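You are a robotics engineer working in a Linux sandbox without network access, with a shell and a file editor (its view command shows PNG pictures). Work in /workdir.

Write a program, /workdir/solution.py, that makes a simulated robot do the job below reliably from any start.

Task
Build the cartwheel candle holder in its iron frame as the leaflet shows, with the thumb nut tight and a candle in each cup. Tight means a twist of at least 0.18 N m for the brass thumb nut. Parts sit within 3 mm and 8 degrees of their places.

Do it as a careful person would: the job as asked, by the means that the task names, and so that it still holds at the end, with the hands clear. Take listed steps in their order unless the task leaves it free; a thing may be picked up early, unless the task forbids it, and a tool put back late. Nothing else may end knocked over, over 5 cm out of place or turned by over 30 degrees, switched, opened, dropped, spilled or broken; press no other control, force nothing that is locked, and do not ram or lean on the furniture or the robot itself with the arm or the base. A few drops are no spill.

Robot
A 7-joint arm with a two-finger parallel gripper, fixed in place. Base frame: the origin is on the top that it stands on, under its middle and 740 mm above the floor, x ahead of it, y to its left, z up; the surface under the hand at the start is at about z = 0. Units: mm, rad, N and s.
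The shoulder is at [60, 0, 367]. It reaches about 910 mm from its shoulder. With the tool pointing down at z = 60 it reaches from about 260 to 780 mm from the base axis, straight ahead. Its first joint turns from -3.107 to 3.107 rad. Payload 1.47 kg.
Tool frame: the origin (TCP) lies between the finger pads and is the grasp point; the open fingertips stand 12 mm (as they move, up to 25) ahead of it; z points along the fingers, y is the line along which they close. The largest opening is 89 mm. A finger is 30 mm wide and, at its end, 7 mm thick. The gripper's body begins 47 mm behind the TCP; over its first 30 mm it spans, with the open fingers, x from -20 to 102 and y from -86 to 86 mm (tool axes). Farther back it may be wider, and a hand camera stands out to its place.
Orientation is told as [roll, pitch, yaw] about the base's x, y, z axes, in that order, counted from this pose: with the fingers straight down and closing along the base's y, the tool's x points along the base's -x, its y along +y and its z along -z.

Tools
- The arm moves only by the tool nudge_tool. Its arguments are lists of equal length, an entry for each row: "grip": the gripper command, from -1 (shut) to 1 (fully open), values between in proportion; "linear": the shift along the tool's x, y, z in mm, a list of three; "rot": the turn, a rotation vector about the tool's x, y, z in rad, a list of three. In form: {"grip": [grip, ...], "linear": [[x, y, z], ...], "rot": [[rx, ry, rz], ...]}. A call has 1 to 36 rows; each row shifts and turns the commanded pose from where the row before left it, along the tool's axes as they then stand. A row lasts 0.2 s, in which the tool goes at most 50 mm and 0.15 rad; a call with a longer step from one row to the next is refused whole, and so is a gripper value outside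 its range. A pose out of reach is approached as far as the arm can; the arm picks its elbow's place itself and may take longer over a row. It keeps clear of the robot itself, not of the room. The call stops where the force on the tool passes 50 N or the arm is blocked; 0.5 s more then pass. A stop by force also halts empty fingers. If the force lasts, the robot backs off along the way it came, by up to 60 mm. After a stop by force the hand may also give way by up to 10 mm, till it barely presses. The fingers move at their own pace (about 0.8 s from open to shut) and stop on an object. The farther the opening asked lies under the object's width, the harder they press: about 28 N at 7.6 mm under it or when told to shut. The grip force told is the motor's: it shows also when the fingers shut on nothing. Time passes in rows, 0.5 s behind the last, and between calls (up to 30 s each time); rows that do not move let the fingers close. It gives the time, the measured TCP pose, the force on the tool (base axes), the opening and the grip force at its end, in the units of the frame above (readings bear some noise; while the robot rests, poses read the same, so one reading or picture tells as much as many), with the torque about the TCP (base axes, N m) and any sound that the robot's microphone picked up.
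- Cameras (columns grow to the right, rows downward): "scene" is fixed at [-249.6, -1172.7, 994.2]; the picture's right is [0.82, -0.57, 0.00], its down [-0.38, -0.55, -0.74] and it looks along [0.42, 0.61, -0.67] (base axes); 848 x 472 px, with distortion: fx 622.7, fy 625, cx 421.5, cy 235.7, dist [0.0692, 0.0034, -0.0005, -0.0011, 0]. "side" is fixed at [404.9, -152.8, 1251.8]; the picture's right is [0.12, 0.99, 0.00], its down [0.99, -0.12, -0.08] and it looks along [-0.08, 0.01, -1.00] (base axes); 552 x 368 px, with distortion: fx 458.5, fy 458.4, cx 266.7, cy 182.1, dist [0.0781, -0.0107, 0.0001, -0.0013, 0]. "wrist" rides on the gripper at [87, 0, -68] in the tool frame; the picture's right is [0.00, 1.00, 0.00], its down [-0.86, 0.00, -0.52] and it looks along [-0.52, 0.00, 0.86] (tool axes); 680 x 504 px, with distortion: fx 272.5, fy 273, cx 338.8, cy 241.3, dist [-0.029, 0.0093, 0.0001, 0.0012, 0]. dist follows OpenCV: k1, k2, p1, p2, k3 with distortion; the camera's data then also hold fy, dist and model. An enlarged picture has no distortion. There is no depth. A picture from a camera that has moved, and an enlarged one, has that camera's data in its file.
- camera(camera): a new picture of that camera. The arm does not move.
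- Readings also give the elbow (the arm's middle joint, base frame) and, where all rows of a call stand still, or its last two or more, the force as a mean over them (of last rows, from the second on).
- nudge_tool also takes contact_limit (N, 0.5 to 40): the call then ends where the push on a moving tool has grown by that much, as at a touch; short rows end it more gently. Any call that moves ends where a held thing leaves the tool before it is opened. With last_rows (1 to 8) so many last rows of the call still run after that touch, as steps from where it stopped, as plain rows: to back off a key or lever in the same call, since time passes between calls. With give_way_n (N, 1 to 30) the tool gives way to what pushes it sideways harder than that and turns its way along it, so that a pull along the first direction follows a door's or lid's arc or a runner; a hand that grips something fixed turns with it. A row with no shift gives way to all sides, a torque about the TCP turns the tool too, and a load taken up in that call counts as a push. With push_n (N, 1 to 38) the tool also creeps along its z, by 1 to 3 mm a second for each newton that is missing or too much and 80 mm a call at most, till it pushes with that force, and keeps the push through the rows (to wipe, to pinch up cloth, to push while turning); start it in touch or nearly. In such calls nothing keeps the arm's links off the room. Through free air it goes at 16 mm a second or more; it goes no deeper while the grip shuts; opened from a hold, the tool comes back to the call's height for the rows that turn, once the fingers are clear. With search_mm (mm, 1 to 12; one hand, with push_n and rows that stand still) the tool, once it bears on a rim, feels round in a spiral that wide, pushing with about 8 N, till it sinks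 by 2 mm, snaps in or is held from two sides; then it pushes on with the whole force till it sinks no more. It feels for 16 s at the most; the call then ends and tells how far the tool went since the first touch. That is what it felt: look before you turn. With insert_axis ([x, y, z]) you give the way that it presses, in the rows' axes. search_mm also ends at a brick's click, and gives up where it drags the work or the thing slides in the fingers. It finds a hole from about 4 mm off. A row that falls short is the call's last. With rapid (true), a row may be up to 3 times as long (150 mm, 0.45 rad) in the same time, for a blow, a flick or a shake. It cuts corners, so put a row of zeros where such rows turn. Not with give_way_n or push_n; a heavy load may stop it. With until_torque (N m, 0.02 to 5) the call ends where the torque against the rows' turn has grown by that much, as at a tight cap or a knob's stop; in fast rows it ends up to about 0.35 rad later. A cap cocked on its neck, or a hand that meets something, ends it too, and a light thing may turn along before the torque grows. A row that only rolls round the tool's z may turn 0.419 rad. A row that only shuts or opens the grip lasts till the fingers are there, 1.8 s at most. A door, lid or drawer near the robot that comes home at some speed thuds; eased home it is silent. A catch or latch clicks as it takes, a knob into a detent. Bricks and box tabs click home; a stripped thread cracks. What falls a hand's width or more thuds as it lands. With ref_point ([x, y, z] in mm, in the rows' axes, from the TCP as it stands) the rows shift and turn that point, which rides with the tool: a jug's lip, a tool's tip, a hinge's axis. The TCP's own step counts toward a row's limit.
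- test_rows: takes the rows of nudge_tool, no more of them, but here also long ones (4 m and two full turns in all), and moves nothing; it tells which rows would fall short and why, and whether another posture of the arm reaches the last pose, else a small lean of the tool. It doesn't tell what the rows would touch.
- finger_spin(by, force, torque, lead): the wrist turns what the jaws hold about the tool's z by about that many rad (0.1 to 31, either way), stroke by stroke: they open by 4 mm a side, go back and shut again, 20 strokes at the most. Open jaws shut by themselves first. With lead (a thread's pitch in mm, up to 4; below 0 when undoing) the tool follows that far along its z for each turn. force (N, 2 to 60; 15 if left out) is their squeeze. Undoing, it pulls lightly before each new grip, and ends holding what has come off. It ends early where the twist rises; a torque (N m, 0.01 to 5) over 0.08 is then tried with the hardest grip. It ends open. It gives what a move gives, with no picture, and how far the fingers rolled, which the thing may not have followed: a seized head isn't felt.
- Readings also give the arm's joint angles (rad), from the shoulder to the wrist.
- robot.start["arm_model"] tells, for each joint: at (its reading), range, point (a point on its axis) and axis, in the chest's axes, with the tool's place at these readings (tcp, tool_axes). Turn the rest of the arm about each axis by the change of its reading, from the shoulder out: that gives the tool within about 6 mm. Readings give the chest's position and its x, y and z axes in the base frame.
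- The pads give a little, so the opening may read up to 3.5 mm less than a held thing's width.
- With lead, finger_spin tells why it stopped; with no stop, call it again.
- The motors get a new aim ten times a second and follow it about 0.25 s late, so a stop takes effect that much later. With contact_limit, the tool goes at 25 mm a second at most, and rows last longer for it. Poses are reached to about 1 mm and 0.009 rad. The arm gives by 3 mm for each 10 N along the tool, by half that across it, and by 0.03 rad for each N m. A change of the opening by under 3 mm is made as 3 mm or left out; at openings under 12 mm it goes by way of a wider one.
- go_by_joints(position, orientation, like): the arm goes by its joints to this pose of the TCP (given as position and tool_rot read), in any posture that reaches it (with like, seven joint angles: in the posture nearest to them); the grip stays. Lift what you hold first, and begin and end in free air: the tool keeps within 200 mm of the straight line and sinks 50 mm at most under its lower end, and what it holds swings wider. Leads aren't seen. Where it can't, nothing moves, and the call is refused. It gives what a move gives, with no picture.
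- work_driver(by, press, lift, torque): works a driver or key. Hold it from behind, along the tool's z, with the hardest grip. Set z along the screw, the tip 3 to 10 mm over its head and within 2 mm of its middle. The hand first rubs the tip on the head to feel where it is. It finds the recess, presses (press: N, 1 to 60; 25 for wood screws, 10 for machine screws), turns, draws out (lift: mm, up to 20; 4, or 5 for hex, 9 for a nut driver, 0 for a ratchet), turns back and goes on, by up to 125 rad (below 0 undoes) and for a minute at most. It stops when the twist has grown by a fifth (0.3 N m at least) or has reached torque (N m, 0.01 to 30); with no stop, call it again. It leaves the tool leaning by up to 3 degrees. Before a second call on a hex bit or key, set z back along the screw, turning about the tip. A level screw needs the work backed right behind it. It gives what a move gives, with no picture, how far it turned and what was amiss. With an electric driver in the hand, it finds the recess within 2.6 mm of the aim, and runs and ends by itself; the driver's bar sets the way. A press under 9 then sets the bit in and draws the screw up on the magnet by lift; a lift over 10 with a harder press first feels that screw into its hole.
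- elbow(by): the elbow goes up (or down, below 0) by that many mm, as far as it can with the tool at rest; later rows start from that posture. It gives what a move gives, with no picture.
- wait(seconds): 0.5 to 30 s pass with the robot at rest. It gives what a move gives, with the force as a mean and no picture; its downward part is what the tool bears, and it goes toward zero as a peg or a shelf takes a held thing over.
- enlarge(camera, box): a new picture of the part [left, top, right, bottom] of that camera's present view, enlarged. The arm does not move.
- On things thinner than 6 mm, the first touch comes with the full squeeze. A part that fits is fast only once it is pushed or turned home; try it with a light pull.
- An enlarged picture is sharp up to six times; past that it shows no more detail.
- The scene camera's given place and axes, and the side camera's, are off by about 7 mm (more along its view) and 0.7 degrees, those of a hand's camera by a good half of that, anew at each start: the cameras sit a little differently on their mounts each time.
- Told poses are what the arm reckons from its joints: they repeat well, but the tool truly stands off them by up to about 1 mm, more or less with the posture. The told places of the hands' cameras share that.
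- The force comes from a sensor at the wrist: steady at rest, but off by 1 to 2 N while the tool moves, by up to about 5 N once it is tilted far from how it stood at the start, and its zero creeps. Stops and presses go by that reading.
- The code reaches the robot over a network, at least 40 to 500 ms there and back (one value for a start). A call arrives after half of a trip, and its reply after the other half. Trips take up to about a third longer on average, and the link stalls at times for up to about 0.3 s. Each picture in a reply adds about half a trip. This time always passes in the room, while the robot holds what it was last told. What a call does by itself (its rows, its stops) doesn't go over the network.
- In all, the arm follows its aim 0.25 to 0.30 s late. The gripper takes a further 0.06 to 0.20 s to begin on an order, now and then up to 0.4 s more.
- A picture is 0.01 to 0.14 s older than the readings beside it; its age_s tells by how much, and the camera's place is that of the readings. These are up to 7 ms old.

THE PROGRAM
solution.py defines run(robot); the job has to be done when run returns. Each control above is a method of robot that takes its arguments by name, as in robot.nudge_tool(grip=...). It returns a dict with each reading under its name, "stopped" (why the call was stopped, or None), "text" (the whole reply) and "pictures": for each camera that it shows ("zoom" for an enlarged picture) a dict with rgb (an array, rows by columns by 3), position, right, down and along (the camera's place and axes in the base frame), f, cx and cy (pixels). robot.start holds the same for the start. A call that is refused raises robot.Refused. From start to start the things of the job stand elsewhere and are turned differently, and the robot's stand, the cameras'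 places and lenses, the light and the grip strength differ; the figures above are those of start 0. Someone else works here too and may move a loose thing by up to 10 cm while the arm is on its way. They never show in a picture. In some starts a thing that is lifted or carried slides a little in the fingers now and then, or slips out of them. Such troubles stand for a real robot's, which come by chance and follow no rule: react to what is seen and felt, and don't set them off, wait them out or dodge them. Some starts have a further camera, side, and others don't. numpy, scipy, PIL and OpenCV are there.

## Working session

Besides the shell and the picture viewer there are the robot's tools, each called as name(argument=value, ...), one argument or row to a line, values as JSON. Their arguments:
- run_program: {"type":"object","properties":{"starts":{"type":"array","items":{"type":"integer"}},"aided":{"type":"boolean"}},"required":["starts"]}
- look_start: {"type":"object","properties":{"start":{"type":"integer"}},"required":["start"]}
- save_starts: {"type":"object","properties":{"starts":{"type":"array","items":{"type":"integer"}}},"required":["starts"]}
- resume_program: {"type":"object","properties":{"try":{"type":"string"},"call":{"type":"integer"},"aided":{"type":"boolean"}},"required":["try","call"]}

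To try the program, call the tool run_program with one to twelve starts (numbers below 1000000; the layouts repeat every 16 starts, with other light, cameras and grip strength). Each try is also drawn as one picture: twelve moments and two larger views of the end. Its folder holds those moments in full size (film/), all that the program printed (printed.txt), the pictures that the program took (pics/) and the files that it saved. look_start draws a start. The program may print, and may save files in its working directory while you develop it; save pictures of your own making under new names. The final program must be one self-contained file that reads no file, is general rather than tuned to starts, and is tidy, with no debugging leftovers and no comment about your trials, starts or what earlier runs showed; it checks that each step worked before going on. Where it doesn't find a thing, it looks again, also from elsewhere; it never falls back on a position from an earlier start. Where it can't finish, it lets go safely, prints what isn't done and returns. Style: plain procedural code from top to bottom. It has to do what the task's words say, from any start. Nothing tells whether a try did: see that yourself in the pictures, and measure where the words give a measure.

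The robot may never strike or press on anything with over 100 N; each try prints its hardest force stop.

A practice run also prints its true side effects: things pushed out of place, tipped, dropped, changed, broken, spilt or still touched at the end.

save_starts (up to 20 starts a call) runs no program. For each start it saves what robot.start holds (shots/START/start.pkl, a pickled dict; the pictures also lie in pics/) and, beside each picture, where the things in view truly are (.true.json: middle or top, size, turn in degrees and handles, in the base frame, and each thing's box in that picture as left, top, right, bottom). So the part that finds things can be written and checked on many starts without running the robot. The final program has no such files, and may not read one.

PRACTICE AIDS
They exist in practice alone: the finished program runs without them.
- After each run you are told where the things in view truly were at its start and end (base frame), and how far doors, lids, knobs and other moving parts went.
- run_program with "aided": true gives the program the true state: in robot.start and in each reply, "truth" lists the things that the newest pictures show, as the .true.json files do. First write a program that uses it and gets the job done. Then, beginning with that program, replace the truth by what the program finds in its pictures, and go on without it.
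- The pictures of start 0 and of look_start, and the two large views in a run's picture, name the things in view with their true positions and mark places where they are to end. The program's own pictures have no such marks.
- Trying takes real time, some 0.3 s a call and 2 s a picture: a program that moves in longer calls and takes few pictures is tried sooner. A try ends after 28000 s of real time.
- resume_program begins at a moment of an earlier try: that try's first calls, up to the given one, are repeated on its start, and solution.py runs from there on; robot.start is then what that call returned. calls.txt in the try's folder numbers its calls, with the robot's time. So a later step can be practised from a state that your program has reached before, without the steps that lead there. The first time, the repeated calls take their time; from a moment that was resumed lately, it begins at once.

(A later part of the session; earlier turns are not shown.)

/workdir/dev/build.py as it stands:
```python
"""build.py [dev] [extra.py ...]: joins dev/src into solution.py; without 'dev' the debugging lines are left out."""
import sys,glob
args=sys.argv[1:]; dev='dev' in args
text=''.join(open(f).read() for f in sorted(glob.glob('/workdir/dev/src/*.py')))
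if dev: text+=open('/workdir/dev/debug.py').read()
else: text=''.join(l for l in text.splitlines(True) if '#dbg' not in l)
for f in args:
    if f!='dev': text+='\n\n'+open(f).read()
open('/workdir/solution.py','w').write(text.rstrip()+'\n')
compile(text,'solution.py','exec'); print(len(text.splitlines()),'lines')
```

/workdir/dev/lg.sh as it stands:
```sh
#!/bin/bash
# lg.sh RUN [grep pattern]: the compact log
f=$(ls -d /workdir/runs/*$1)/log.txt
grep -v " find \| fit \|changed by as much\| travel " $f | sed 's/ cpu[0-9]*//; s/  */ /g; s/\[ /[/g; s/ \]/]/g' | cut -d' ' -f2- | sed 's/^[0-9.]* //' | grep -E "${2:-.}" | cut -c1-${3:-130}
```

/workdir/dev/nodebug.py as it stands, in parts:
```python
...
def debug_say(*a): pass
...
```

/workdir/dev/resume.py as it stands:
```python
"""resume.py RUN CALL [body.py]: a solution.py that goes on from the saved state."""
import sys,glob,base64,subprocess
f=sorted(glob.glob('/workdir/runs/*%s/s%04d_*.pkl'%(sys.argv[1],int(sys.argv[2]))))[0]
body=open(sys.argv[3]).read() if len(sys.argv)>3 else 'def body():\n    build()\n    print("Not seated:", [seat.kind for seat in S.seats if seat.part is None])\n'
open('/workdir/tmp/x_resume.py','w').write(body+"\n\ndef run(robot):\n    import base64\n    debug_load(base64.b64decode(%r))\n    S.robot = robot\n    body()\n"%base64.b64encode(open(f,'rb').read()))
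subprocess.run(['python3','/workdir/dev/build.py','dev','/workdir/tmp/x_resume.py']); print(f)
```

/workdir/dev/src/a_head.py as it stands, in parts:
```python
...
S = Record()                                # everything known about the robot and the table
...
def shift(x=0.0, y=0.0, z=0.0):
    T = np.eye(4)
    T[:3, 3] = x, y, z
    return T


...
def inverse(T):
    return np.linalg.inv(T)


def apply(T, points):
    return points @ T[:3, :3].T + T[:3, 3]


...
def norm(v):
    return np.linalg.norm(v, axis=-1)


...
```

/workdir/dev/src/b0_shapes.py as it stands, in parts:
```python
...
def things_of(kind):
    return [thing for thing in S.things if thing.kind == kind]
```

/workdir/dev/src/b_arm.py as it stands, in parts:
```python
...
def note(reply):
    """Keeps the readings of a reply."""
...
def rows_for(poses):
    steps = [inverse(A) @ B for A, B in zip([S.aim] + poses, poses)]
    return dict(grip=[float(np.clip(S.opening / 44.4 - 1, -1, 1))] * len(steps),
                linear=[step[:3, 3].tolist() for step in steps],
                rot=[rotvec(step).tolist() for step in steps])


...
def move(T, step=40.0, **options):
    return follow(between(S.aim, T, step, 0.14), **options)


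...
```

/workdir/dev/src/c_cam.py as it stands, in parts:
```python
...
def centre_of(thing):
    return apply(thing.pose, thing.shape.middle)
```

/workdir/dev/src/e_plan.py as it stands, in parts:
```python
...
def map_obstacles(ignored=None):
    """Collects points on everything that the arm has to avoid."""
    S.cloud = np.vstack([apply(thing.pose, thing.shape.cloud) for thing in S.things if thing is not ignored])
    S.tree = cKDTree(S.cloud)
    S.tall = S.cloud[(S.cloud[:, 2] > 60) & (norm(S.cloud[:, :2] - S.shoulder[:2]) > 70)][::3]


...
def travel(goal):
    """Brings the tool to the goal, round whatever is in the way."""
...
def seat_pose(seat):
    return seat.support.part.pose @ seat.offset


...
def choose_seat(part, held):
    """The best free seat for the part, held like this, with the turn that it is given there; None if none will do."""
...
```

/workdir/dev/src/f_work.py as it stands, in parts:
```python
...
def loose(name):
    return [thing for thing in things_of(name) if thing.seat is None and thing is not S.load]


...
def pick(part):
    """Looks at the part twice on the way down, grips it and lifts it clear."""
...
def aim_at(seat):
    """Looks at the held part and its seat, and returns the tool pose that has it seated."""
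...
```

```bash
cd /workdir && dev/lg.sh 013_start0 'PRINT|seated|down|felt|spin' 330 | head -48; ls runs/013_start0/s0* | xargs -n1 basename | tr '\n' ' '
```

```text
c42 p15 down [0.89 0.35 1.43] [-0.6 0. 0.6]
c46 p16 seated? 0.87 0.81 [0.21 0.72 0.88] 0.01
c58 p19 down [0.87 0. 0.36] [-0.5 0.7 0.3]
c62 p20 seated? 0.84 0.86 [0.92 -0.35 1.23] 0.01
c76 p23 down [0.03 -0.25 1.03] [0.1 -0.2 1.3]
c80 p24 seated? 0.92 0.81 [-0.47 0.18 1.16] 0.01
c93 p28 down [0.79 0.16 1.4] [-0.3 0.4 1.]
c97 p29 seated? 0.8 0.81 [1.42 0.14 2.37] 0.01
c97 p29 PRINT Trying again, because the hub does not sit right.
c111 p33 down [0.27 -0.58 1.13] [0.1 -0.3 0.7]
c115 p34 seated? 0.77 0.82 [0.79 -0.33 2.08] 0.0
c129 p38 down [0.25 0.22 6.27] [-0.2 -0.1 0.]
c130 p38 felt [-0.75 -0.08 -0.53] [-0.1 0. -0.2]
c134 p39 seated? 0.82 0.96 [-0.46 -0.56 0.35] 0.01
c147 p43 down [1.03 -0.05 10.1] [-0.1 0.3 -0.5]
c148 p43 felt [0.33 -0.65 3.6] [-0.2 0.6 1.]
c156 p47 down [-0.08 0.11 11.26] [-1.2 0.8 2.2]
c157 p47 felt [-2.78 0.21 1.96] [0. 0.1 0.4]
c161 p48 seated? 0.86 0.94 [0.51 -0.97 0.62] 0.03
c174 p52 down [-0.53 0.37 0.23] [-0.3 0. 1.2]
c178 p53 seated? 0.84 0.92 [-0.72 -0.02 -0.16] 0.02
c191 p57 down [-0.34 -0.03 12.62] [0. 0.1 0.]
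c192 p57 felt [-0.04 0.77 5.42] [-0.6 0. 1.1]
c200 p61 down [-0.45 0.21 4.08] [0.1 0.4 -0.3]
c201 p61 felt [-1.55 0.31 0.28] [-0.6 -0.2 1.8]
c205 p62 seated? 0.82 0.94 [-0.67 0.05 1.11] 0.03
c218 p66 down [0.64 0.05 -0.06] [0.2 0. 0.2]
c222 p67 seated? 0.81 0.93 [0.02 0.05 0.1] 0.01
c235 p71 down [0.44 0.05 12.41] [-0.5 0. 0.2]
c236 p71 felt [0.44 -0.15 4.41] [-0.8 0.3 1.6]
c244 p75 down [-0.07 -0.02 7.86] [-0.3 -0.1 0.1]
c245 p75 felt [-0.07 0.48 0.36] [0. -0.1 0.2]
c249 p76 seated? 0.82 0.91 [-0.02 0.62 0.53] 0.02
c262 p80 down [0.07 -0.07 1.56] [-0.2 -0.1 0.4]
c266 p81 seated? 0.7 0.28 [0.19 0.78 0.77] 0.0
c279 p85 nut down [1.36 0.16 12.12] [0.4 0.1 0.4] [[0.71 0.71 0.01 0.19]
c280 p85 spin [-0.14 -0.84 8.52] None ['mean force: [-0.47, -0.17, 0.19]', 'moment: [0.02, -0.1, 0.01]'] ['fingers rolled: 18.151', 'strokes: 7']
c281 p85 spin [0.56 -0.94 5.82] None ['mean force: [-0.69, 0.17, -0.35]', 'moment: [-0.01, -0.08, 0.01]'] ['fingers rolled: 16.755', 'strokes: 6']
c282 p85 spin [0.46 -0.54 4.82] the twist at the wrist rose to the torque asked for ['mean force: [-0.67, -0.08, 0.17]', 'moment: [-0.01, -0.1, 0.01]'] ['fingers rolled: 5.742', 'strokes: 4', 'stopped: the twist at the wrist rose to the torque asked for']
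c286 p86 seated? 0.84 0.87 [0.32 -0.73 1.54] 0.01
c302 p92 down [0.9 0.38 0.6] [0. 0. 5.2]
c306 p93 seated? 0.36 0.72 [1.53 0.68 -2.8] 0.01
c306 p93 PRINT Trying again, because the cup does not sit right.
c320 p97 down [0.09 0.08 -2.66] [-0.6 0.2 -0.6]
c324 p98 seated? 0.91 0.87 [0. 0.6 -5.05] 0.01
c324 p98 PRINT Trying again, because the cup does not sit right.
c332 p100 PRINT Trying again, because the fingers did not close well on the cup.
c338 p102 PRINT Trying again, because the cup is no longer where it was.
s0028_rim.pkl s0045_rim.pkl s0061_rim.pkl s0079_hub.pkl s0097_hub.pkl s0114_spoke.pkl s0133_spoke.pkl s0160_spoke.pkl s0177_spoke.pkl s0204_spoke.pkl s0221_spoke.pkl s0248_washer.pkl s0265_nut.pkl s0277_screw.pkl s0285_cup.pkl s0306_cup.pkl s0324_cup.pkl s0333_cup.pkl s0338_cup.pkl s0383_cup.pkl s0411_cup.pkl s0448_cup.pkl s0488_cup.pkl s0531_cup.pkl s0570_cup.pkl s0610_cup.pkl 
```

```bash
cd /workdir && export OMP_NUM_THREADS=1 && python3 dev/show.py 013_start0 3 0.8 86 89 92 93r 97 98r 98 99 100; sed -n '/c286 /,/c333 /p' runs/013_start0/log.txt | grep -v find | sed 's/ cpu[0-9]*//; s/  */ /g' | cut -c1-130 | head -44
```

```text
 721.3 c286 p86 frame 0.64 [0.18 0.82 0.03] [-2.45 -6.32 10.04]
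 721.3 c286 p86 seated? 0.84 0.87 [ 0.32 -0.73 1.54] 0.01
 721.3 c286 p86 fit seated nut [ 325.87 -166.54 63.56] yaw 2.85 score 0.9 p 86
 721.3 c286 p86 grip cup [ 559.39 -527.9 18. ] cost 1.19 play 18 [ 0.01 -0.2 0.03]
 729.7 c288 p87 fit far0 cup [ 559.39 -527.9 18. ] yaw 0.0 score 0.72 p 87
 729.7 c288 p87 fit far cup [ 560.15 -528.72 16.14] yaw -0.84 score 0.81 p 87
 729.7 c288 p87 grip cup [ 560.15 -528.72 16.14] cost 3.69 play 18 [-0. -0.11 -0.02]
 734.1 c290 p88 fit near cup [ 558.84 -527.55 16.14] yaw -0.9 score 0.61 p 88
 738.8 c293 p88 gap 28.5 off [ 0.48 -0.27 -0.16]
 746.9 c295 p88 travel 20 to [ 441.85 -171.9 94.43] off [-0.95 0.3 -1.93] 0.0 q [-0.48 0.69 -0.04 2.78 -0.16 -1.14 -0.03] is [-1.2
 746.9 c297 p90 held 0.65 [-4.52 0.13 1.47] [ -0.78 -18.49 -0.64] gap 28.5
 746.9 c297 p90 frame 0.83 [-0.94 -0.5 0.46] [ 2.71 1. -17.78]
 746.9 c297 p90 support [-0.03 -0.03 0.23] [ 1.25 1.51 -0.06]
 746.9 c297 p90 fit hover cup [ 448.67 -174.23 59.42] yaw -0.33 score 0.61 p 90
 748.6 c298 p90 astray 8.24 left [-0.11 0.04 -1.11] [-7.26 1.29 1.38]
 748.6 c300 p92 held 0.62 [-0.08 -0.09 0.21] [-1.17 -4.44 -0.7 ] gap 28.5
 748.6 c300 p92 frame 0.84 [0.29 0.26 0.45] [-0.22 0.03 0.26]
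 748.6 c300 p92 support [-0.31 -0.33 0.02] [2.48 0.93 1.75]
 748.6 c300 p92 fit hover cup [ 450.75 -178.24 64.67] yaw -0.33 score 0.61 p 92
 750.3 c301 p92 astray 1.76 left [ 0.2 -0.12 -0.5 ] [-2.96 -1.52 0.78]
 752.5 c302 p92 down [0.9 0.38 0.6 ] [0. 0. 5.2]
 756.0 c306 p93 frame 0.7 [ 0.03 -0.92 0.26] [-3.94 -0.3 1.8 ]
 756.0 c306 p93 seated? 0.36 0.72 [ 1.53 0.68 -2.8 ] 0.01
 756.0 c306 p93 fit seated cup [ 452.48 -177.82 46.83] yaw -0.33 score 0.61 p 93
 756.0 c306 p93 PRINT Trying again, because the cup does not sit right.
 757.2 c307 p93 grip cup [ 286.06 -672.06 18. ] cost 1.2 play 18 [-0.01 -0.2 -0.06]
 767.9 c309 p94 fit far0 cup [ 286.06 -672.06 18. ] yaw 0.0 score 0.7 p 94
 767.9 c309 p94 fit far cup [ 285.3 -671.92 18. ] yaw 0.0 score 0.77 p 94
 767.9 c309 p94 grip cup [ 285.3 -671.92 18. ] cost 1.2 play 18 [-0.01 -0.2 -0.06]
 772.8 c311 p95 fit near cup [ 284.92 -671.89 18. ] yaw 0.0 score 0.82 p 95
 777.4 c314 p95 gap 28.9 off [-0.18 -0.21 0.2 ]
 785.3 c316 p95 travel 19 to [ 250.47 -267.76 94.21] off [-0.97 0.06 -0.41] 0.0 q [-1.1 0.13 0.07 2.91 -0.23 -0.1 0.08] is [-1.18 
 785.3 c318 p97 held 0.76 [-0.22 0.42 0.34] [10.39 6.28 3.12] gap 28.9
 785.3 c318 p97 frame 0.71 [-0.61 -0.07 -0.81] [4.34 1.46 3.89]
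 785.3 c318 p97 support [ 0.24 -0.12 0.78] [ 4.17 -0.9 -2.33]
 785.3 c318 p97 fit hover cup [ 251.36 -270.06 65.75] yaw 0.43 score 0.82 p 97
 787.7 c319 p97 astray 2.67 left [ 0.19 -0.02 0.74] [-4.58 1.66 -0.48]
 789.9 c320 p97 down [ 0.09 0.08 -2.66] [-0.6 0.2 -0.6]
 793.2 c324 p98 frame 0.64 [0.05 0.35 0.25] [-2.77 -3.23 1.95]
 793.2 c324 p98 seated? 0.91 0.87 [ 0. 0.6 -5.05] 0.01
 793.2 c324 p98 fit seated cup [ 252.49 -269.76 43.93] yaw 0.43 score 0.82 p 98
 793.2 c324 p98 PRINT Trying again, because the cup does not sit right.
 794.5 c325 p98 grip cup [ 452.48 -177.82 46.83] cost 0.65 play 18 [0.01 0. 0.09]
 799.0 c327 p99 fit far0 cup [ 452.48 -177.82 46.83] yaw -0.33 score 0.61 p 99
```

View /workdir/tmp/m.png

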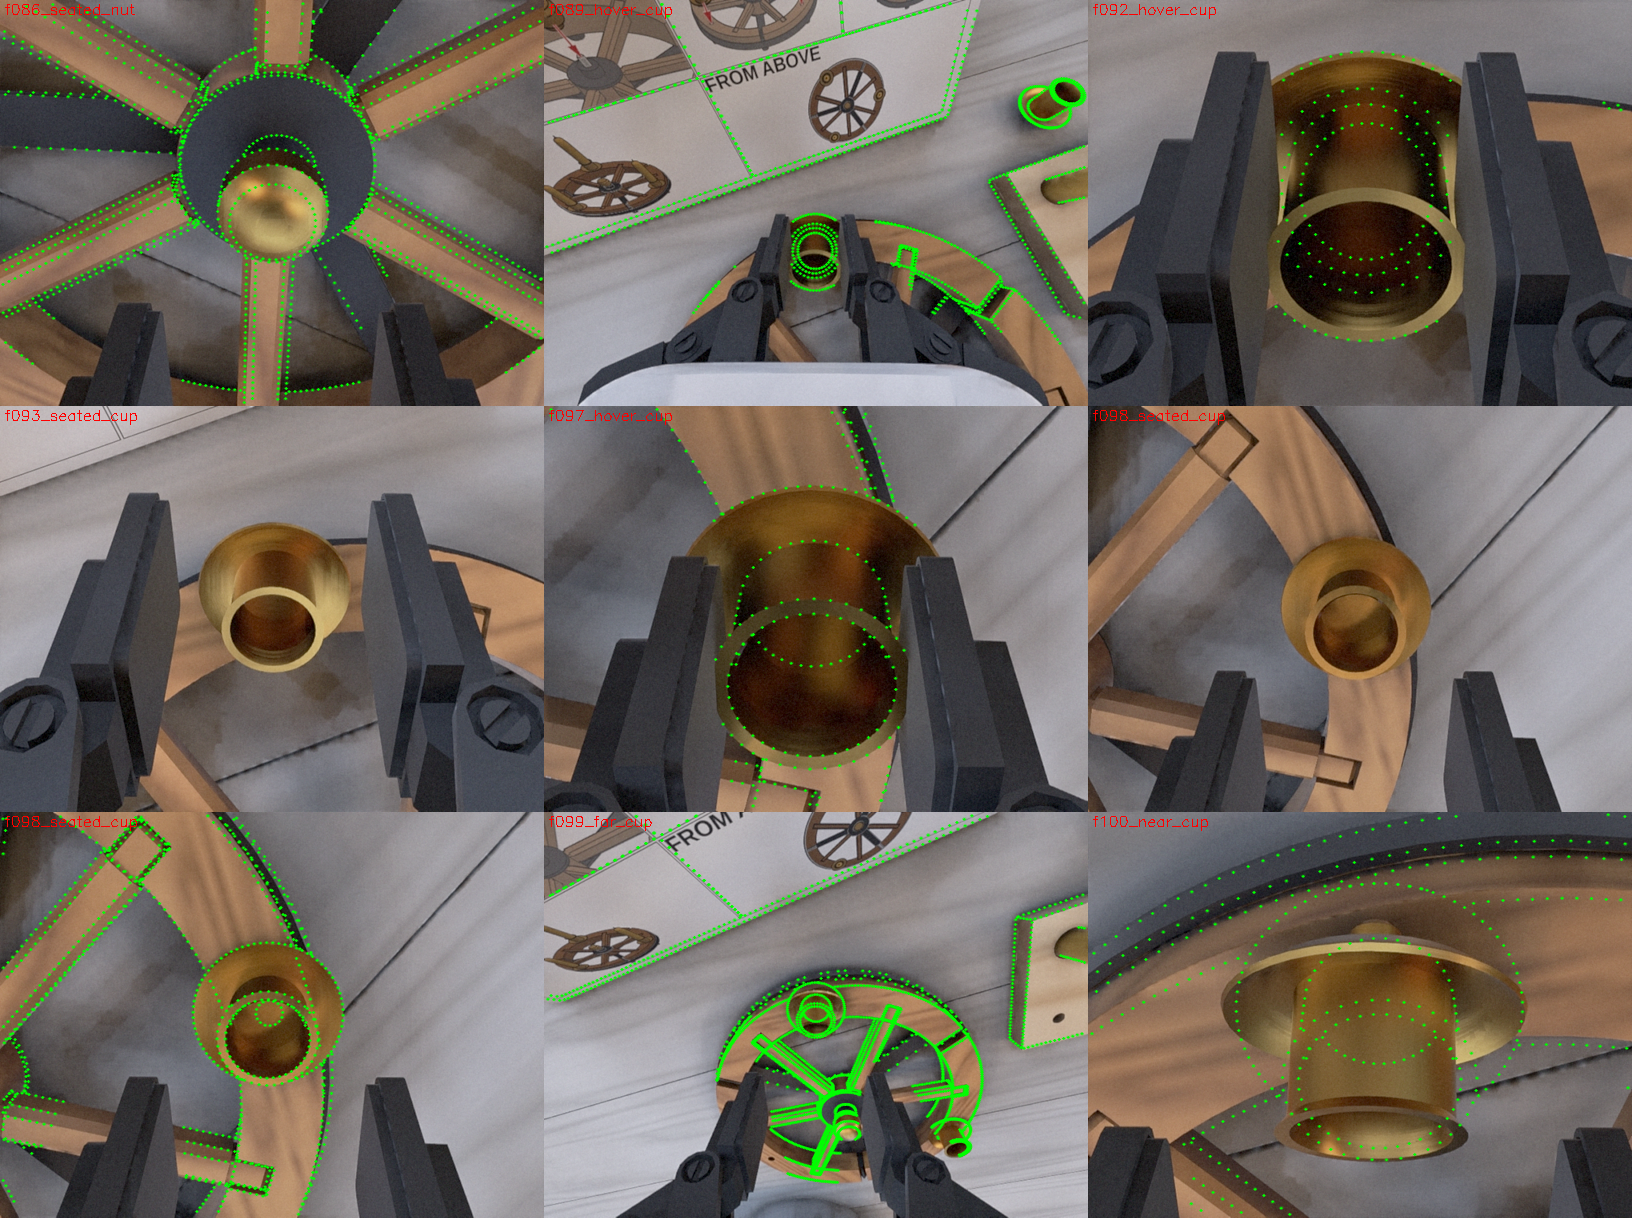

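```bash
cd /workdir && export OMP_NUM_THREADS=1 && python3 dev/show.py 013_start0 2 1.2 42 43 56 57; sed -n '/c134 /,/c161 /p' runs/013_start0/log.txt | grep -v "find\|fit\|stopped" | sed 's/ cpu[0-9]*//; s/  */ /g' | cut -c8-130 | head -30
```

```text
c134 p39 frame 0.76 [-0.11 -0.43 -0.47] [ 4.33 3.25 -5.11]
c134 p39 seated? 0.82 0.96 [-0.46 -0.56 0.35] 0.01
c134 p39 grip spoke [ 142.08 -641.72 7.5 ] cost 0.41 play 18 [ 0. -0. -0.18]
c136 p40 grip spoke [ 142.33 -640.52 7.5 ] cost 0.41 play 18 [ 0. -0. -0.18]
c141 p41 gap 14.8 off [-0.66 -0.21 0.29]
c143 p41 travel 24 to [ 383.75 -209.16 72.94] off [ 0.15 -0.04 -0.54] 0.0 q [-0.57 0.32 0. 2.55 0. 0.27 0.04] is [-1.18 0.3
c145 p43 held 0.72 [-0.11 0.24 -0.39] [2.97 2.62 0.12] gap 14.8
c145 p43 frame 0.63 [0.99 1.13 0.92] [-0.05 -6.45 5.21]
c145 p43 support [ 0.06 -0.5 0.37] [-1.22 -0.46 3.15]
c146 p43 astray 3.43 left [ 0.23 -1.15 0.1 ] [ 1.84 3.5 -0.67]
c147 p43 down [ 1.03 -0.05 10.1 ] [-0.1 0.3 -0.5]
c148 p43 felt [ 0.33 -0.65 3.6 ] [-0.2 0.6 1. ]
c151 p45 held 0.61 [-1.48 -0.1 -5.28] [-4.83 28.86 2.65] gap 14.8
c151 p45 frame 0.59 [-0.13 0.13 -0.25] [ 3.31 4.08 -2.32]
c151 p45 support [ 0.21 -0.65 0.37] [-1.5 -2.06 3.57]
c152 p45 astray 9.25 left [ 0.09 -0.08 -0.19] [-1.12 4.86 -3.55]
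c154 p47 held 0.59 [ 0.08 -0.21 -1.66] [ 4.19 -54.78 5.78] gap 14.8
c154 p47 frame 0.67 [ 0.17 0.07 -0.09] [-3.93 0.47 0.79]
c154 p47 support [-0.04 -0.16 0.14] [ 2.34 -0.24 -0.34]
c155 p47 astray 7.45 left [-0.28 0.01 0.76] [ 0.44 -2.86 0.33]
c156 p47 down [-0.08 0.11 11.26] [-1.2 0.8 2.2]
c157 p47 felt [-2.78 0.21 1.96] [0. 0.1 0.4]
c161 p48 frame 0.66 [-1.11 -0.35 -0.41] [-1.55 -4.07 -3.98]
```

View /workdir/tmp/m.png

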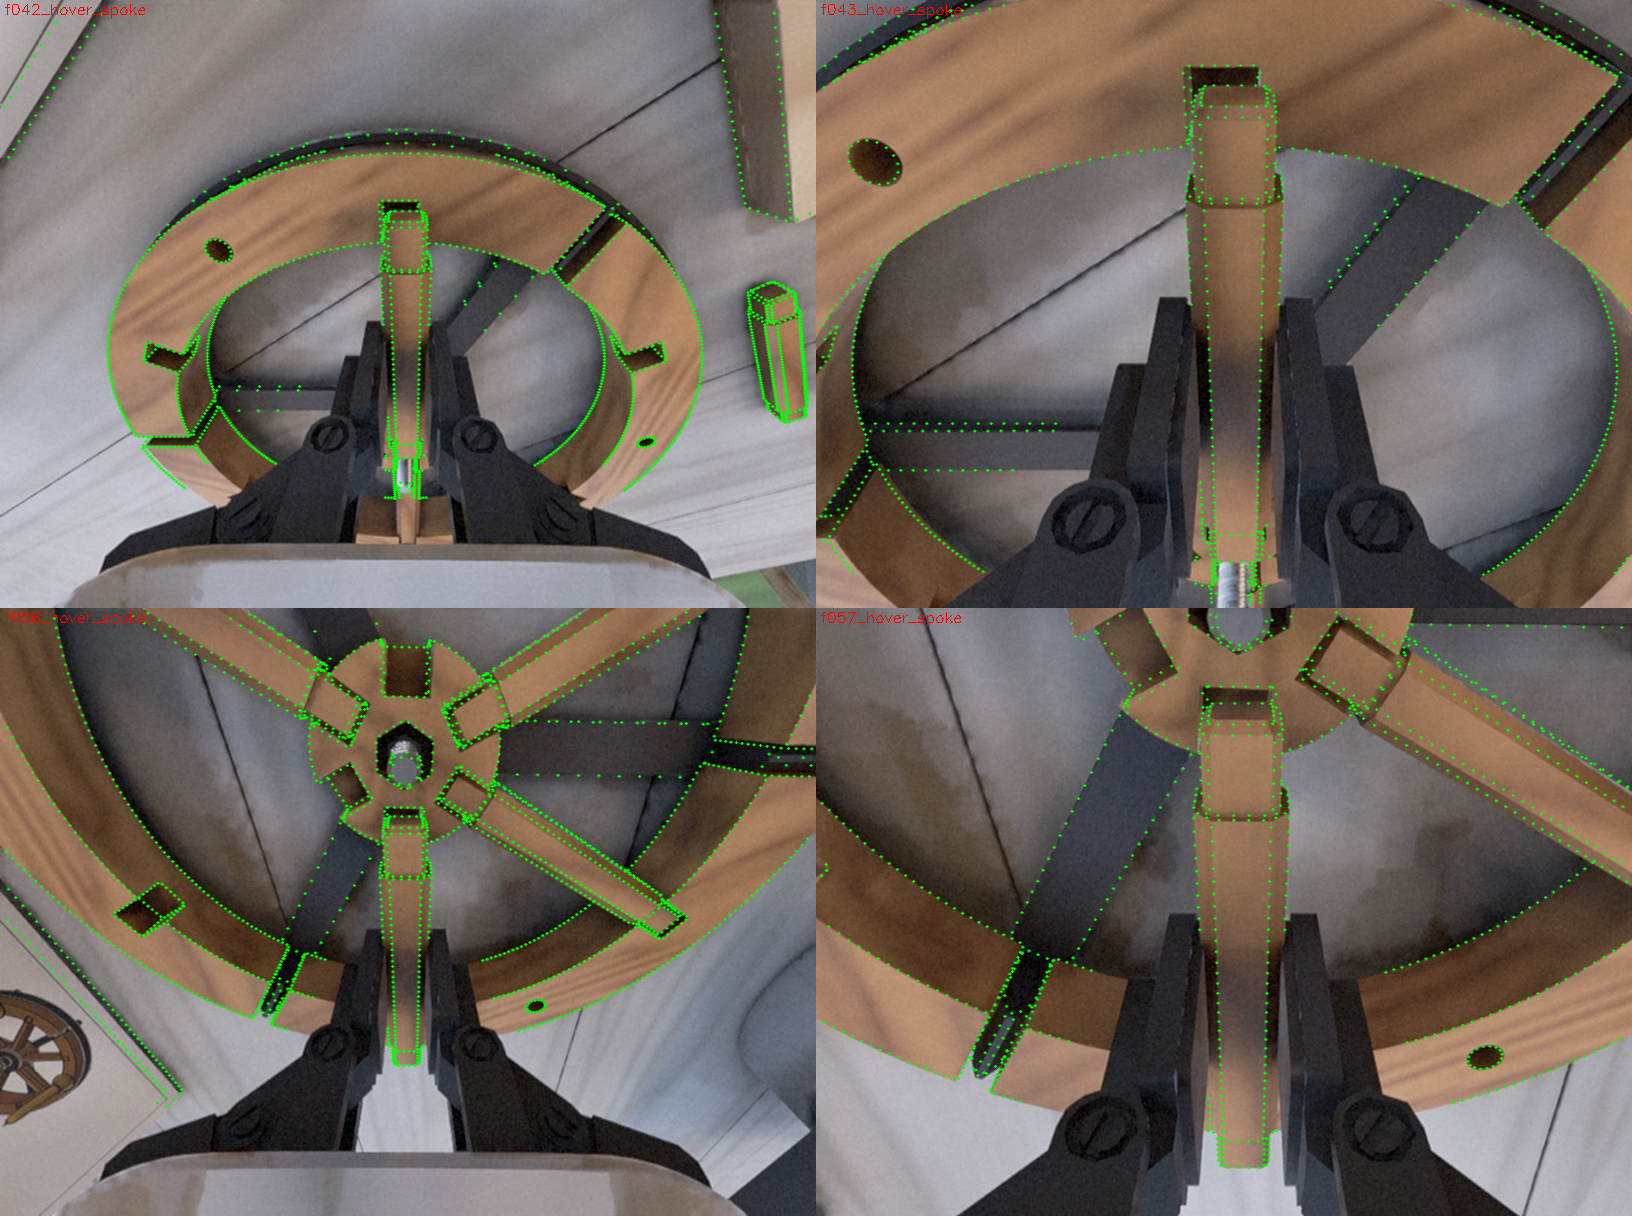

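```bash
cd /workdir && cat > tmp/b1.py <<'E'
def body():
    parts = sorted(loose("spoke"), key=lambda part: -norm(centre_of(part)[:2] - S.shoulder[:2]))
    pick(parts[0]); map_obstacles(S.load)
    choice = choose_seat(S.load, S.held); seat = choice.seat; part = S.load
    lift = shift(z=22)
    travel(lift @ seat_pose(seat) @ choice.spin @ inverse(S.held))
    move(lift @ aim_at(seat))
    hub = things_of("hub")[0]
    for dx, dy in [(0, 0), (-1, 0), (1, 0), (0, 1), (0, -1), (0, 0), (-2, 0), (2, 0), (0, 2), (0, -2), (-.5, .5), (-.5, -.5), (.5, .5), (.5, -.5), (-1.5, 0), (0, 0), (0, 1.5), (0, -1.5), (-1, 0), (0, 0)]:
        goal = aim_at(seat)
        sp = seat_pose(seat)
        g = sp @ shift(dx, dy) @ inverse(sp) @ goal
        move(shift(z=15.5) @ g)
        stop = move(shift(z=7) @ g, 1.5, contact_limit=4)
        P = inverse(sp) @ S.tool @ S.held
        ends = sorted([apply(P, s * 55 * X) for s in (-1, 1)], key=lambda p: p[0])
        debug_say("TRY", (dx, dy), "STOP" if stop else "in", "hub end", ends[0] + [55, 0, 0], "rim end", ends[1] - [55, 0, 0], "hub at", (inverse(sp) @ hub.pose)[:2, 3], S.force)
        move(lift @ goal, 8)
E
python3 dev/resume.py 013_start0 133 tmp/b1.py
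```

```text
1488 lines
/workdir/runs/013_start0/s0133_spoke.pkl
```

resume_program(
  try="013_start0",
  call=133,
)

```text
start 0: the program ran to its end; ended at 420 s after 112 calls; force stops 0; side effects: wheel spoke is still touched; picture: runs/014_start0/film.png
truly, at the start (base frame, mm): iron wheel frame middle [327.0, -168.0, 32.0], turned -5.0 degrees; curved rim piece middle [345.0, 56.0, 13.0], turned 91.0 degrees; brass candle cup middle [560.0, -526.0, 18.0], turned 137.0 degrees; beeswax candle middle [430.0, -385.0, 56.0], turned -90.0 degrees; curved rim piece middle [300.0, 132.0, 13.0], turned 90.0 degrees; brass candle cup middle [287.0, -672.0, 18.0], turned -83.0 degrees; beeswax candle middle [430.0, -465.0, 56.0], turned -90.0 degrees; curved rim piece middle [301.0, 239.0, 13.0], turned 98.0 degrees; brass candle cup middle [507.0, -435.0, 18.0], turned -172.0 degrees; beeswax candle middle [430.0, -545.0, 56.0], turned -90.0 degrees; slotted wheel hub middle [316.0, 417.0, 13.0], turned -12.0 degrees; wheel spoke middle [230.0, -355.0, 8.0], turned 0.0 degrees; wheel spoke middle [216.0, -412.0, 8.0], turned 163.0 degrees; wheel spoke middle [456.0, -648.0, 8.0], turned 76.0 degrees; wheel spoke middle [263.0, -497.0, 8.0], turned -26.0 degrees; wheel spoke middle [76.0, -484.0, 8.0], turned -142.0 degrees
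truly, at the end (base frame, mm): iron wheel frame middle [327.0, -168.0, 32.0], turned -5.0 degrees; curved rim piece middle [284.0, -78.0, 26.0], turned 115.0 degrees; brass candle cup middle [560.0, -526.0, 18.0], turned 137.0 degrees; beeswax candle middle [430.0, -385.0, 56.0], turned -90.0 degrees; curved rim piece middle [270.0, -249.0, 26.0], turned -125.0 degrees; brass candle cup middle [287.0, -672.0, 18.0], turned -83.0 degrees; beeswax candle middle [430.0, -465.0, 56.0], turned -90.0 degrees; curved rim piece middle [426.0, -176.0, 26.0], turned -5.0 degrees; brass candle cup middle [507.0, -435.0, 18.0], turned -172.0 degrees; beeswax candle middle [430.0, -545.0, 56.0], turned -90.0 degrees; slotted wheel hub middle [327.0, -168.0, 26.0], turned -64.0 degrees; wheel spoke middle [230.0, -355.0, 8.0], turned 0.0 degrees; wheel spoke middle [216.0, -412.0, 8.0], turned 163.0 degrees; wheel spoke middle [269.0, -128.0, 32.0], turned -35.0 degrees; wheel spoke middle [263.0, -497.0, 8.0], turned -26.0 degrees; wheel spoke middle [76.0, -484.0, 8.0], turned -142.0 degrees
```

```bash
cd /workdir && dev/lg.sh 014_start0 'TRY' 200; dev/lg.sh 014_start0 'held' 100 | head -22
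```

```text
c150 p45 TRY (0, 0) STOP hub end [1.48 -0.65 11.87] rim end [1.47 -0.11 11.93] hub at [-70.83 0.27] [-0.6 0.2 1.]
c155 p47 TRY (-1, 0) in hub end [-1.39 0.04 7.15] rim end [-1.39 -0.31 7.19] hub at [-70.93 0.4] [0.1 -0.2 -0.3]
c160 p49 TRY (1, 0) STOP hub end [1.99 -0.14 11.8] rim end [1.99 0.31 11.63] hub at [-70.97 0.44] [-0.2 -0.1 0.3]
c165 p51 TRY (0, 1) STOP hub end [0.63 0.67 11.09] rim end [0.63 0.74 11.04] hub at [-71.08 0.58] [-0.5 0.2 0.8]
c170 p53 TRY (0, -1) in hub end [-0.3 -0.73 6.53] rim end [-0.3 -0.86 6.58] hub at [-71.22 0.71] [0. -0.1 -0.3]
c175 p55 TRY (0, 0) STOP hub end [0.58 -0.15 11.89] rim end [0.58 -0.09 12.2] hub at [-71.32 0.82] [-0.2 0.4 1.1]
c180 p57 TRY (-2, 0) in hub end [-1.91 0.35 7.25] rim end [-1.91 0.42 6.99] hub at [-71.35 0.88] [0.1 -0.1 -0.1]
c185 p59 TRY (2, 0) STOP hub end [2. -0.06 11.8] rim end [2. 0.09 12.31] hub at [-71.32 0.84] [-0.1 0.2 0.4]
c190 p61 TRY (0, 2) STOP hub end [0.09 2.73 12.33] rim end [0.09 2.67 12.58] hub at [-71.34 0.82] [-0.3 0.1 0.7]
c195 p63 TRY (0, -2) STOP hub end [0.33 -2.33 13.51] rim end [0.33 -2.69 13.64] hub at [-71.37 0.81] [0.2 0. -0.1]
c200 p65 TRY (-0.5, 0.5) STOP hub end [0.25 0.42 12.17] rim end [0.25 0.59 11.85] hub at [-71.45 0.87] [-0.2 -0.2 0.1]
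c205 p67 TRY (-0.5, -0.5) STOP hub end [-0.1 -0.38 11.23] rim end [-0.1 0.06 11.53] hub at [-71.49 0.89] [0.3 0. 0.1]
c210 p69 TRY (0.5, 0.5) in hub end [0.41 0.18 7.41] rim end [0.41 0.11 7.31] hub at [-71.51 0.9] [-0.1 0.1 0.]
c215 p71 TRY (0.5, -0.5) STOP hub end [0.87 -0.19 12.28] rim end [0.87 -0.36 11.94] hub at [-71.52 0.89] [0. 0.3 0.5]
c220 p73 TRY (-1.5, 0) in hub end [-0.85 -0.38 6.77] rim end [-0.85 -0.39 6.72] hub at [-71.53 0.89] [-0.1 -0.3 0.1]
c225 p75 TRY (0, 0) STOP hub end [0.58 0.84 11.26] rim end [0.58 0.95 11.48] hub at [-71.52 0.87] [-0.4 0. 0.7]
c230 p77 TRY (0, 1.5) STOP hub end [-0.01 0.85 11.35] rim end [-0.01 0.98 11.16] hub at [-71.54 0.86] [-0.6 0.5 1.1]
c235 p79 TRY (0, -1.5) STOP hub end [0.1 -0.13 11.82] rim end [0.1 0.05 11.59] hub at [-71.56 0.87] [0. 0.4 0.6]
c240 p81 TRY (-1, 0) in hub end [-1.56 -0.32 7.27] rim end [-1.56 -0.18 7.36] hub at [-71.64 0.94] [0.1 0. -0.1]
c245 p83 TRY (0, 0) STOP hub end [0.23 0.33 11.19] rim end [0.23 0.22 11.] hub at [-71.57 0.82] [-0.1 0. 0.3]
c145 p43 held 0.74 [1.08 0.26 -0.98] [1.95 12.25 -3.25] gap 14.8
c148 p45 held 0.68 [0.52 0. 0.22] [1.43 -9.89 -0.51] gap 14.8
c153 p47 held 0.66 [0.01 -0.01 -0.12] [-1.09 0.52 0.44] gap 14.8
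c158 p49 held 0.69 [-0.11 0. 0.15] [1.12 -0.79 -0.38] gap 14.8
c163 p51 held 0.7 [-0.07 -0.01 -0.13] [0.34 6.26 0.25] gap 14.8
c168 p53 held 0.68 [0. 0. 0.01] [-0.09 1.78 0.19] gap 14.8
c173 p55 held 0.68 [0.14 0. -0.13] [0.77 0.58 -0.] gap 14.8
c178 p57 held 0.68 [-0.05 -0.01 0.02] [-0.61 1.8 0.08] gap 14.8
c183 p59 held 0.69 [-0.02 0. 0.05] [-2.01 -1.43 -0.19] gap 14.8
c188 p61 held 0.68 [0.03 -0. -0.09] [-0.9 0.96 0.3] gap 14.8
c193 p63 held 0.68 [-0.01 -0. 0.06] [2.92 -1.19 -0.28] gap 14.8
c198 p65 held 0.69 [-0.68 -0. -0.12] [-0.98 11.1 0.8] gap 14.8
c203 p67 held 0.69 [0.63 -0.01 0.07] [0.82 -6.47 -0.7] gap 14.8
c208 p69 held 0.67 [-0.02 -0. 0.01] [-0.28 2.95 -1.03] gap 14.8
c213 p71 held 0.69 [-0.03 -0.01 -0.02] [-1.56 -1.16 0.46] gap 14.8
c218 p73 held 0.7 [-0.02 0. 0.06] [0.91 1.03 0.19] gap 14.8
c223 p75 held 0.67 [0.02 -0. -0.12] [-0.09 -1.21 0.31] gap 14.8
c228 p77 held 0.7 [-0.09 -0.01 0.04] [-1.46 5.21 0.6] gap 14.8
c233 p79 held 0.71 [-0.02 0. -0.04] [2.37 0.05 -0.24] gap 14.8
c238 p81 held 0.7 [0.1 -0.01 -0.08] [-0.11 2.98 -0.19] gap 14.8
c243 p83 held 0.69 [-0.02 -0. 0.03] [0.21 -1.11 0.16] gap 14.8
```

```bash
cd /workdir && cat > tmp/b1.py <<'E'
def body():
    parts = sorted(loose("spoke"), key=lambda part: -norm(centre_of(part)[:2] - S.shoulder[:2]))
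    pick(parts[0]); map_obstacles(S.load)
    choice = choose_seat(S.load, S.held); seat = choice.seat; part = S.load
    lift = shift(z=22)
    travel(lift @ seat_pose(seat) @ choice.spin @ inverse(S.held))
    move(lift @ aim_at(seat))
    def where():
        return (inverse(sp) @ S.tool @ S.held)[:3, 3] + [1.1, 0, 0]
    for dx, dy in [(1.4, 0), (0, 1.4), (0, -1.6), (-2, 0), (1.2, 1.2), (2.3, 0)]:
      for mode in ("peck", "search", "give"):
        goal = aim_at(seat)
        sp = seat_pose(seat)
        g = sp @ shift(dx - 1.1, dy) @ inverse(sp) @ goal
        move(shift(z=15.5) @ g)
        stop = move(shift(z=6) @ g, 1.5, contact_limit=4)
        out = [where()]
        if stop and mode == "peck":
            for _ in range(4):
                stop = move(shift(z=-5) @ S.aim, 1, contact_limit=6); out.append(where())
                if not stop: break
        elif stop and mode == "search":
            r = S.robot.nudge_tool(**rows_for([S.aim] * 3), push_n=7, search_mm=2.5); note(r); S.aim = S.tool; out += [where(), r["text"].split("\n")[12:]]
        elif stop:
            r = S.robot.nudge_tool(**rows_for([S.aim] * 15), push_n=6, give_way_n=1); note(r); S.aim = S.tool; out += [where(), r["text"].split("\n")[12:]]
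        debug_say("TRY", (dx, dy), mode, *out)
        move(shift(z=22 - where()[2]) @ S.aim, 8)
E
python3 dev/resume.py 013_start0 133 tmp/b1.py
```

```text
1497 lines
/workdir/runs/013_start0/s0133_spoke.pkl
```

resume_program(
  try="013_start0",
  call=133,
)

```text
start 0: the program ran to its end; ended at 524 s after 138 calls; force stops 0; side effects: wheel spoke is still touched; picture: runs/015_start0/film.png
truly, at the start (base frame, mm): iron wheel frame middle [327.0, -168.0, 32.0], turned -5.0 degrees; curved rim piece middle [345.0, 56.0, 13.0], turned 91.0 degrees; brass candle cup middle [560.0, -526.0, 18.0], turned 137.0 degrees; beeswax candle middle [430.0, -385.0, 56.0], turned -90.0 degrees; curved rim piece middle [300.0, 132.0, 13.0], turned 90.0 degrees; brass candle cup middle [287.0, -672.0, 18.0], turned -83.0 degrees; beeswax candle middle [430.0, -465.0, 56.0], turned -90.0 degrees; curved rim piece middle [301.0, 239.0, 13.0], turned 98.0 degrees; brass candle cup middle [507.0, -435.0, 18.0], turned -172.0 degrees; beeswax candle middle [430.0, -545.0, 56.0], turned -90.0 degrees; slotted wheel hub middle [316.0, 417.0, 13.0], turned -12.0 degrees; wheel spoke middle [230.0, -355.0, 8.0], turned 0.0 degrees; wheel spoke middle [216.0, -412.0, 8.0], turned 163.0 degrees; wheel spoke middle [456.0, -648.0, 8.0], turned 76.0 degrees; wheel spoke middle [263.0, -497.0, 8.0], turned -26.0 degrees; wheel spoke middle [76.0, -484.0, 8.0], turned -142.0 degrees
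truly, at the end (base frame, mm): iron wheel frame middle [327.0, -168.0, 32.0], turned -5.0 degrees; curved rim piece middle [284.0, -78.0, 26.0], turned 115.0 degrees; brass candle cup middle [560.0, -526.0, 18.0], turned 137.0 degrees; beeswax candle middle [430.0, -385.0, 56.0], turned -90.0 degrees; curved rim piece middle [270.0, -249.0, 26.0], turned -125.0 degrees; brass candle cup middle [287.0, -672.0, 18.0], turned -83.0 degrees; beeswax candle middle [430.0, -465.0, 56.0], turned -90.0 degrees; curved rim piece middle [426.0, -177.0, 26.0], turned -5.0 degrees; brass candle cup middle [507.0, -435.0, 18.0], turned -172.0 degrees; beeswax candle middle [430.0, -545.0, 56.0], turned -90.0 degrees; slotted wheel hub middle [327.0, -168.0, 26.0], turned -67.0 degrees; wheel spoke middle [230.0, -355.0, 8.0], turned 0.0 degrees; wheel spoke middle [216.0, -412.0, 8.0], turned 163.0 degrees; wheel spoke middle [269.0, -127.0, 32.0], turned -34.0 degrees; wheel spoke middle [263.0, -497.0, 8.0], turned -26.0 degrees; wheel spoke middle [76.0, -484.0, 8.0], turned -142.0 degrees
```

```bash
cd /workdir && dev/lg.sh 015_start0 'TRY|held' 260 | sed 's/gap 14.8//' | cut -d' ' -f3- | awk '/^held/{h=$0; if (p) print p "  => " h; p=""; next}{p=$0}'
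```

```text
TRY (1.4, 0) peck [2.35 -0.53 12.18] [1.62 -0.46 11.78] [2.01 -0.15 10.88] [1.78 0.26 10.38] [1.52 0.15 10.08]  => held 0.7 [-0.11 -0.01 -0.23] [0.11 15.01 -0.38] 
TRY (1.4, 0) search [1.52 -0.07 12.08] [1.16 0.39 4.59] ['chest position: [-0.1, -0.1, 367.1]', 'chest axes: [[1.0, 0.0, 0.0], [0.0, 1.0, 0.0], [0.0, 0.0, 1.0]]', 'stopped in row 3: it sank and bears again, or is held from two sides; the commanded pos  => held 0.61 [-1.15 -0.21 -4.04] [-5.77 26.69 6.16] gap 15.2
TRY (1.4, 0) give [2.6 -0.21 11.6] [2.24 -0.25 8.06] ['chest axes: [[1.0, 0.0, 0.0001], [0.0, 1.0, 0.0], [-0.0001, 0.0, 1.0]]']  => held 0.64 [-0.45 0.01 -1.76] [-0.69 27.23 -0.31] 
TRY (0, 1.4) peck [0.29 0.9 10.85] [0.69 1.18 8.95] [0.77 1.13 8.74] [0.69 1.07 8.74] [0.69 1.07 8.74]  => held 0.65 [-1.15 0.25 -3.64] [-2.08 -57.73 -4.64] 
TRY (0, 1.4) search [-0.47 1.3 14.94] [-2.87 3.53 12.93] ['chest position: [-0.1, -0.1, 367.1]', 'chest axes: [[1.0, 0.0, 0.0001], [0.0, 1.0, -0.0001], [-0.0001, 0.0001, 1.0]]']  => held 0.57 [-0.01 -0.2 0.44] [1.42 -19.33 0.72] 
TRY (0, 1.4) give [-2.04 -0.04 11.86] [-1.46 -0.18 10.62] ['chest axes: [[1.0, 0.0, 0.0001], [0.0, 1.0, 0.0], [-0.0001, 0.0, 1.0]]']  => held 0.64 [1.31 0.04 1.89] [2.83 27.43 1.16] 
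TRY (0, -1.6) peck [-0.02 -0.73 11.96] [0.51 -0.84 10.57] [0.13 -0.61 10.27] [0.21 -0.91 10.17] [0.21 -0.91 10.07]  => held 0.64 [0.13 -0.04 0.47] [3.21 35.7 -1.8] 
TRY (0, -1.6) search [-0.32 -1.51 11.48] [-0.28 -0.43 2.05] ['chest position: [-0.1, -0.1, 367.1]', 'chest axes: [[1.0, 0.0, 0.0], [0.0, 1.0, 0.0], [0.0, 0.0, 1.0]]', 'stopped in row 3: it sank and bears again, or is held from two sides; the commanded  => held 0.63 [-0.43 0.06 -0.73] [1.62 24.96 0.34] 
TRY (0, -1.6) give [0.34 -1.37 13.17] [1.21 -0.38 9.7] ['chest axes: [[1.0, 0.0, 0.0001], [0.0, 1.0, 0.0], [-0.0001, 0.0, 1.0]]']  => held 0.63 [0.21 -0.12 -0.] [2.46 18.55 1.33] 
TRY (-2, 0) peck [-1.74 0.07 8.61] [-1.55 0.1 6.42] [-1.62 0.4 6.01] [-1.45 0.27 5.12] [-1.81 0.18 3.03]  => held 0.64 [0.3 0.09 0.08] [0.96 -41.76 -1.64] 
TRY (-2, 0) search [-1.35 0.01 10.06] [-0.12 1.14 1.14] ['chest position: [-0.1, -0.1, 367.1]', 'chest axes: [[1.0, 0.0, 0.0], [0.0, 1.0, 0.0], [0.0, 0.0, 1.0]]', 'stopped in row 3: it sank and bears again, or is held from two sides; the commanded pos  => held 0.6 [-0.56 0.02 -2.22] [2.64 -54.72 0.43] 
TRY (-2, 0) give [-1.74 0.21 8.35] [-1.04 0.2 3.84] ['chest axes: [[1.0, 0.0, 0.0001], [0.0, 1.0, 0.0], [-0.0001, 0.0, 1.0]]']  => held 0.61 [-0.05 -0.06 -0.51] [0.83 -37.11 0.13] 
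TRY (1.2, 1.2) peck [-0.03 0.19 10.77] [-0.22 0.44 9.27] [-0.24 0.44 9.17] [-0.22 0.44 9.17] [-0.22 0.44 9.17]  => held 0.68 [0.42 0.12 1.28] [-3.44 36.85 -2.61] 
TRY (1.2, 1.2) search [1.75 1.18 12.74] [0.27 -2.74 8.63] ['chest position: [-0.1, -0.1, 367.1]', 'chest axes: [[1.0, 0.0, 0.0], [0.0, 1.0, 0.0], [0.0, 0.0, 1.0]]', 'stopped in row 3: it sank and bears again, or is held from two sides; the commanded p  => held 0.59 [-0.28 -0.13 -1.33] [1.21 29.94 3.87] 
TRY (1.2, 1.2) give [1.87 0.17 11.66] [2.22 0.46 9.5] ['chest axes: [[1.0, 0.0, 0.0001], [0.0, 1.0, 0.0], [-0.0001, 0.0, 1.0]]']  => held 0.61 [-0.12 -0.09 -1.33] [1.57 -1.24 1.65] 
TRY (2.3, 0) peck [1.79 -0.04 12.28] [2.37 0. 11.08] [1.67 0.05 11.29] [1.8 0.1 10.78] [1.94 0.08 10.48]  => held 0.63 [0.37 0.05 0.82] [1.45 56.32 -2.55] 
TRY (2.3, 0) search [2.09 0.21 11.95] [-0.97 -1.1 0.98] ['chest position: [-0.1, -0.1, 367.1]', 'chest axes: [[1.0, 0.0, 0.0], [0.0, 1.0, 0.0], [0.0, 0.0, 1.0]]', 'stopped in row 3: it sank and bears again, or is held from two sides; the commanded pos  => held 0.66 [-0.18 0.01 -0.8] [1.39 47.71 -0.73] 
```

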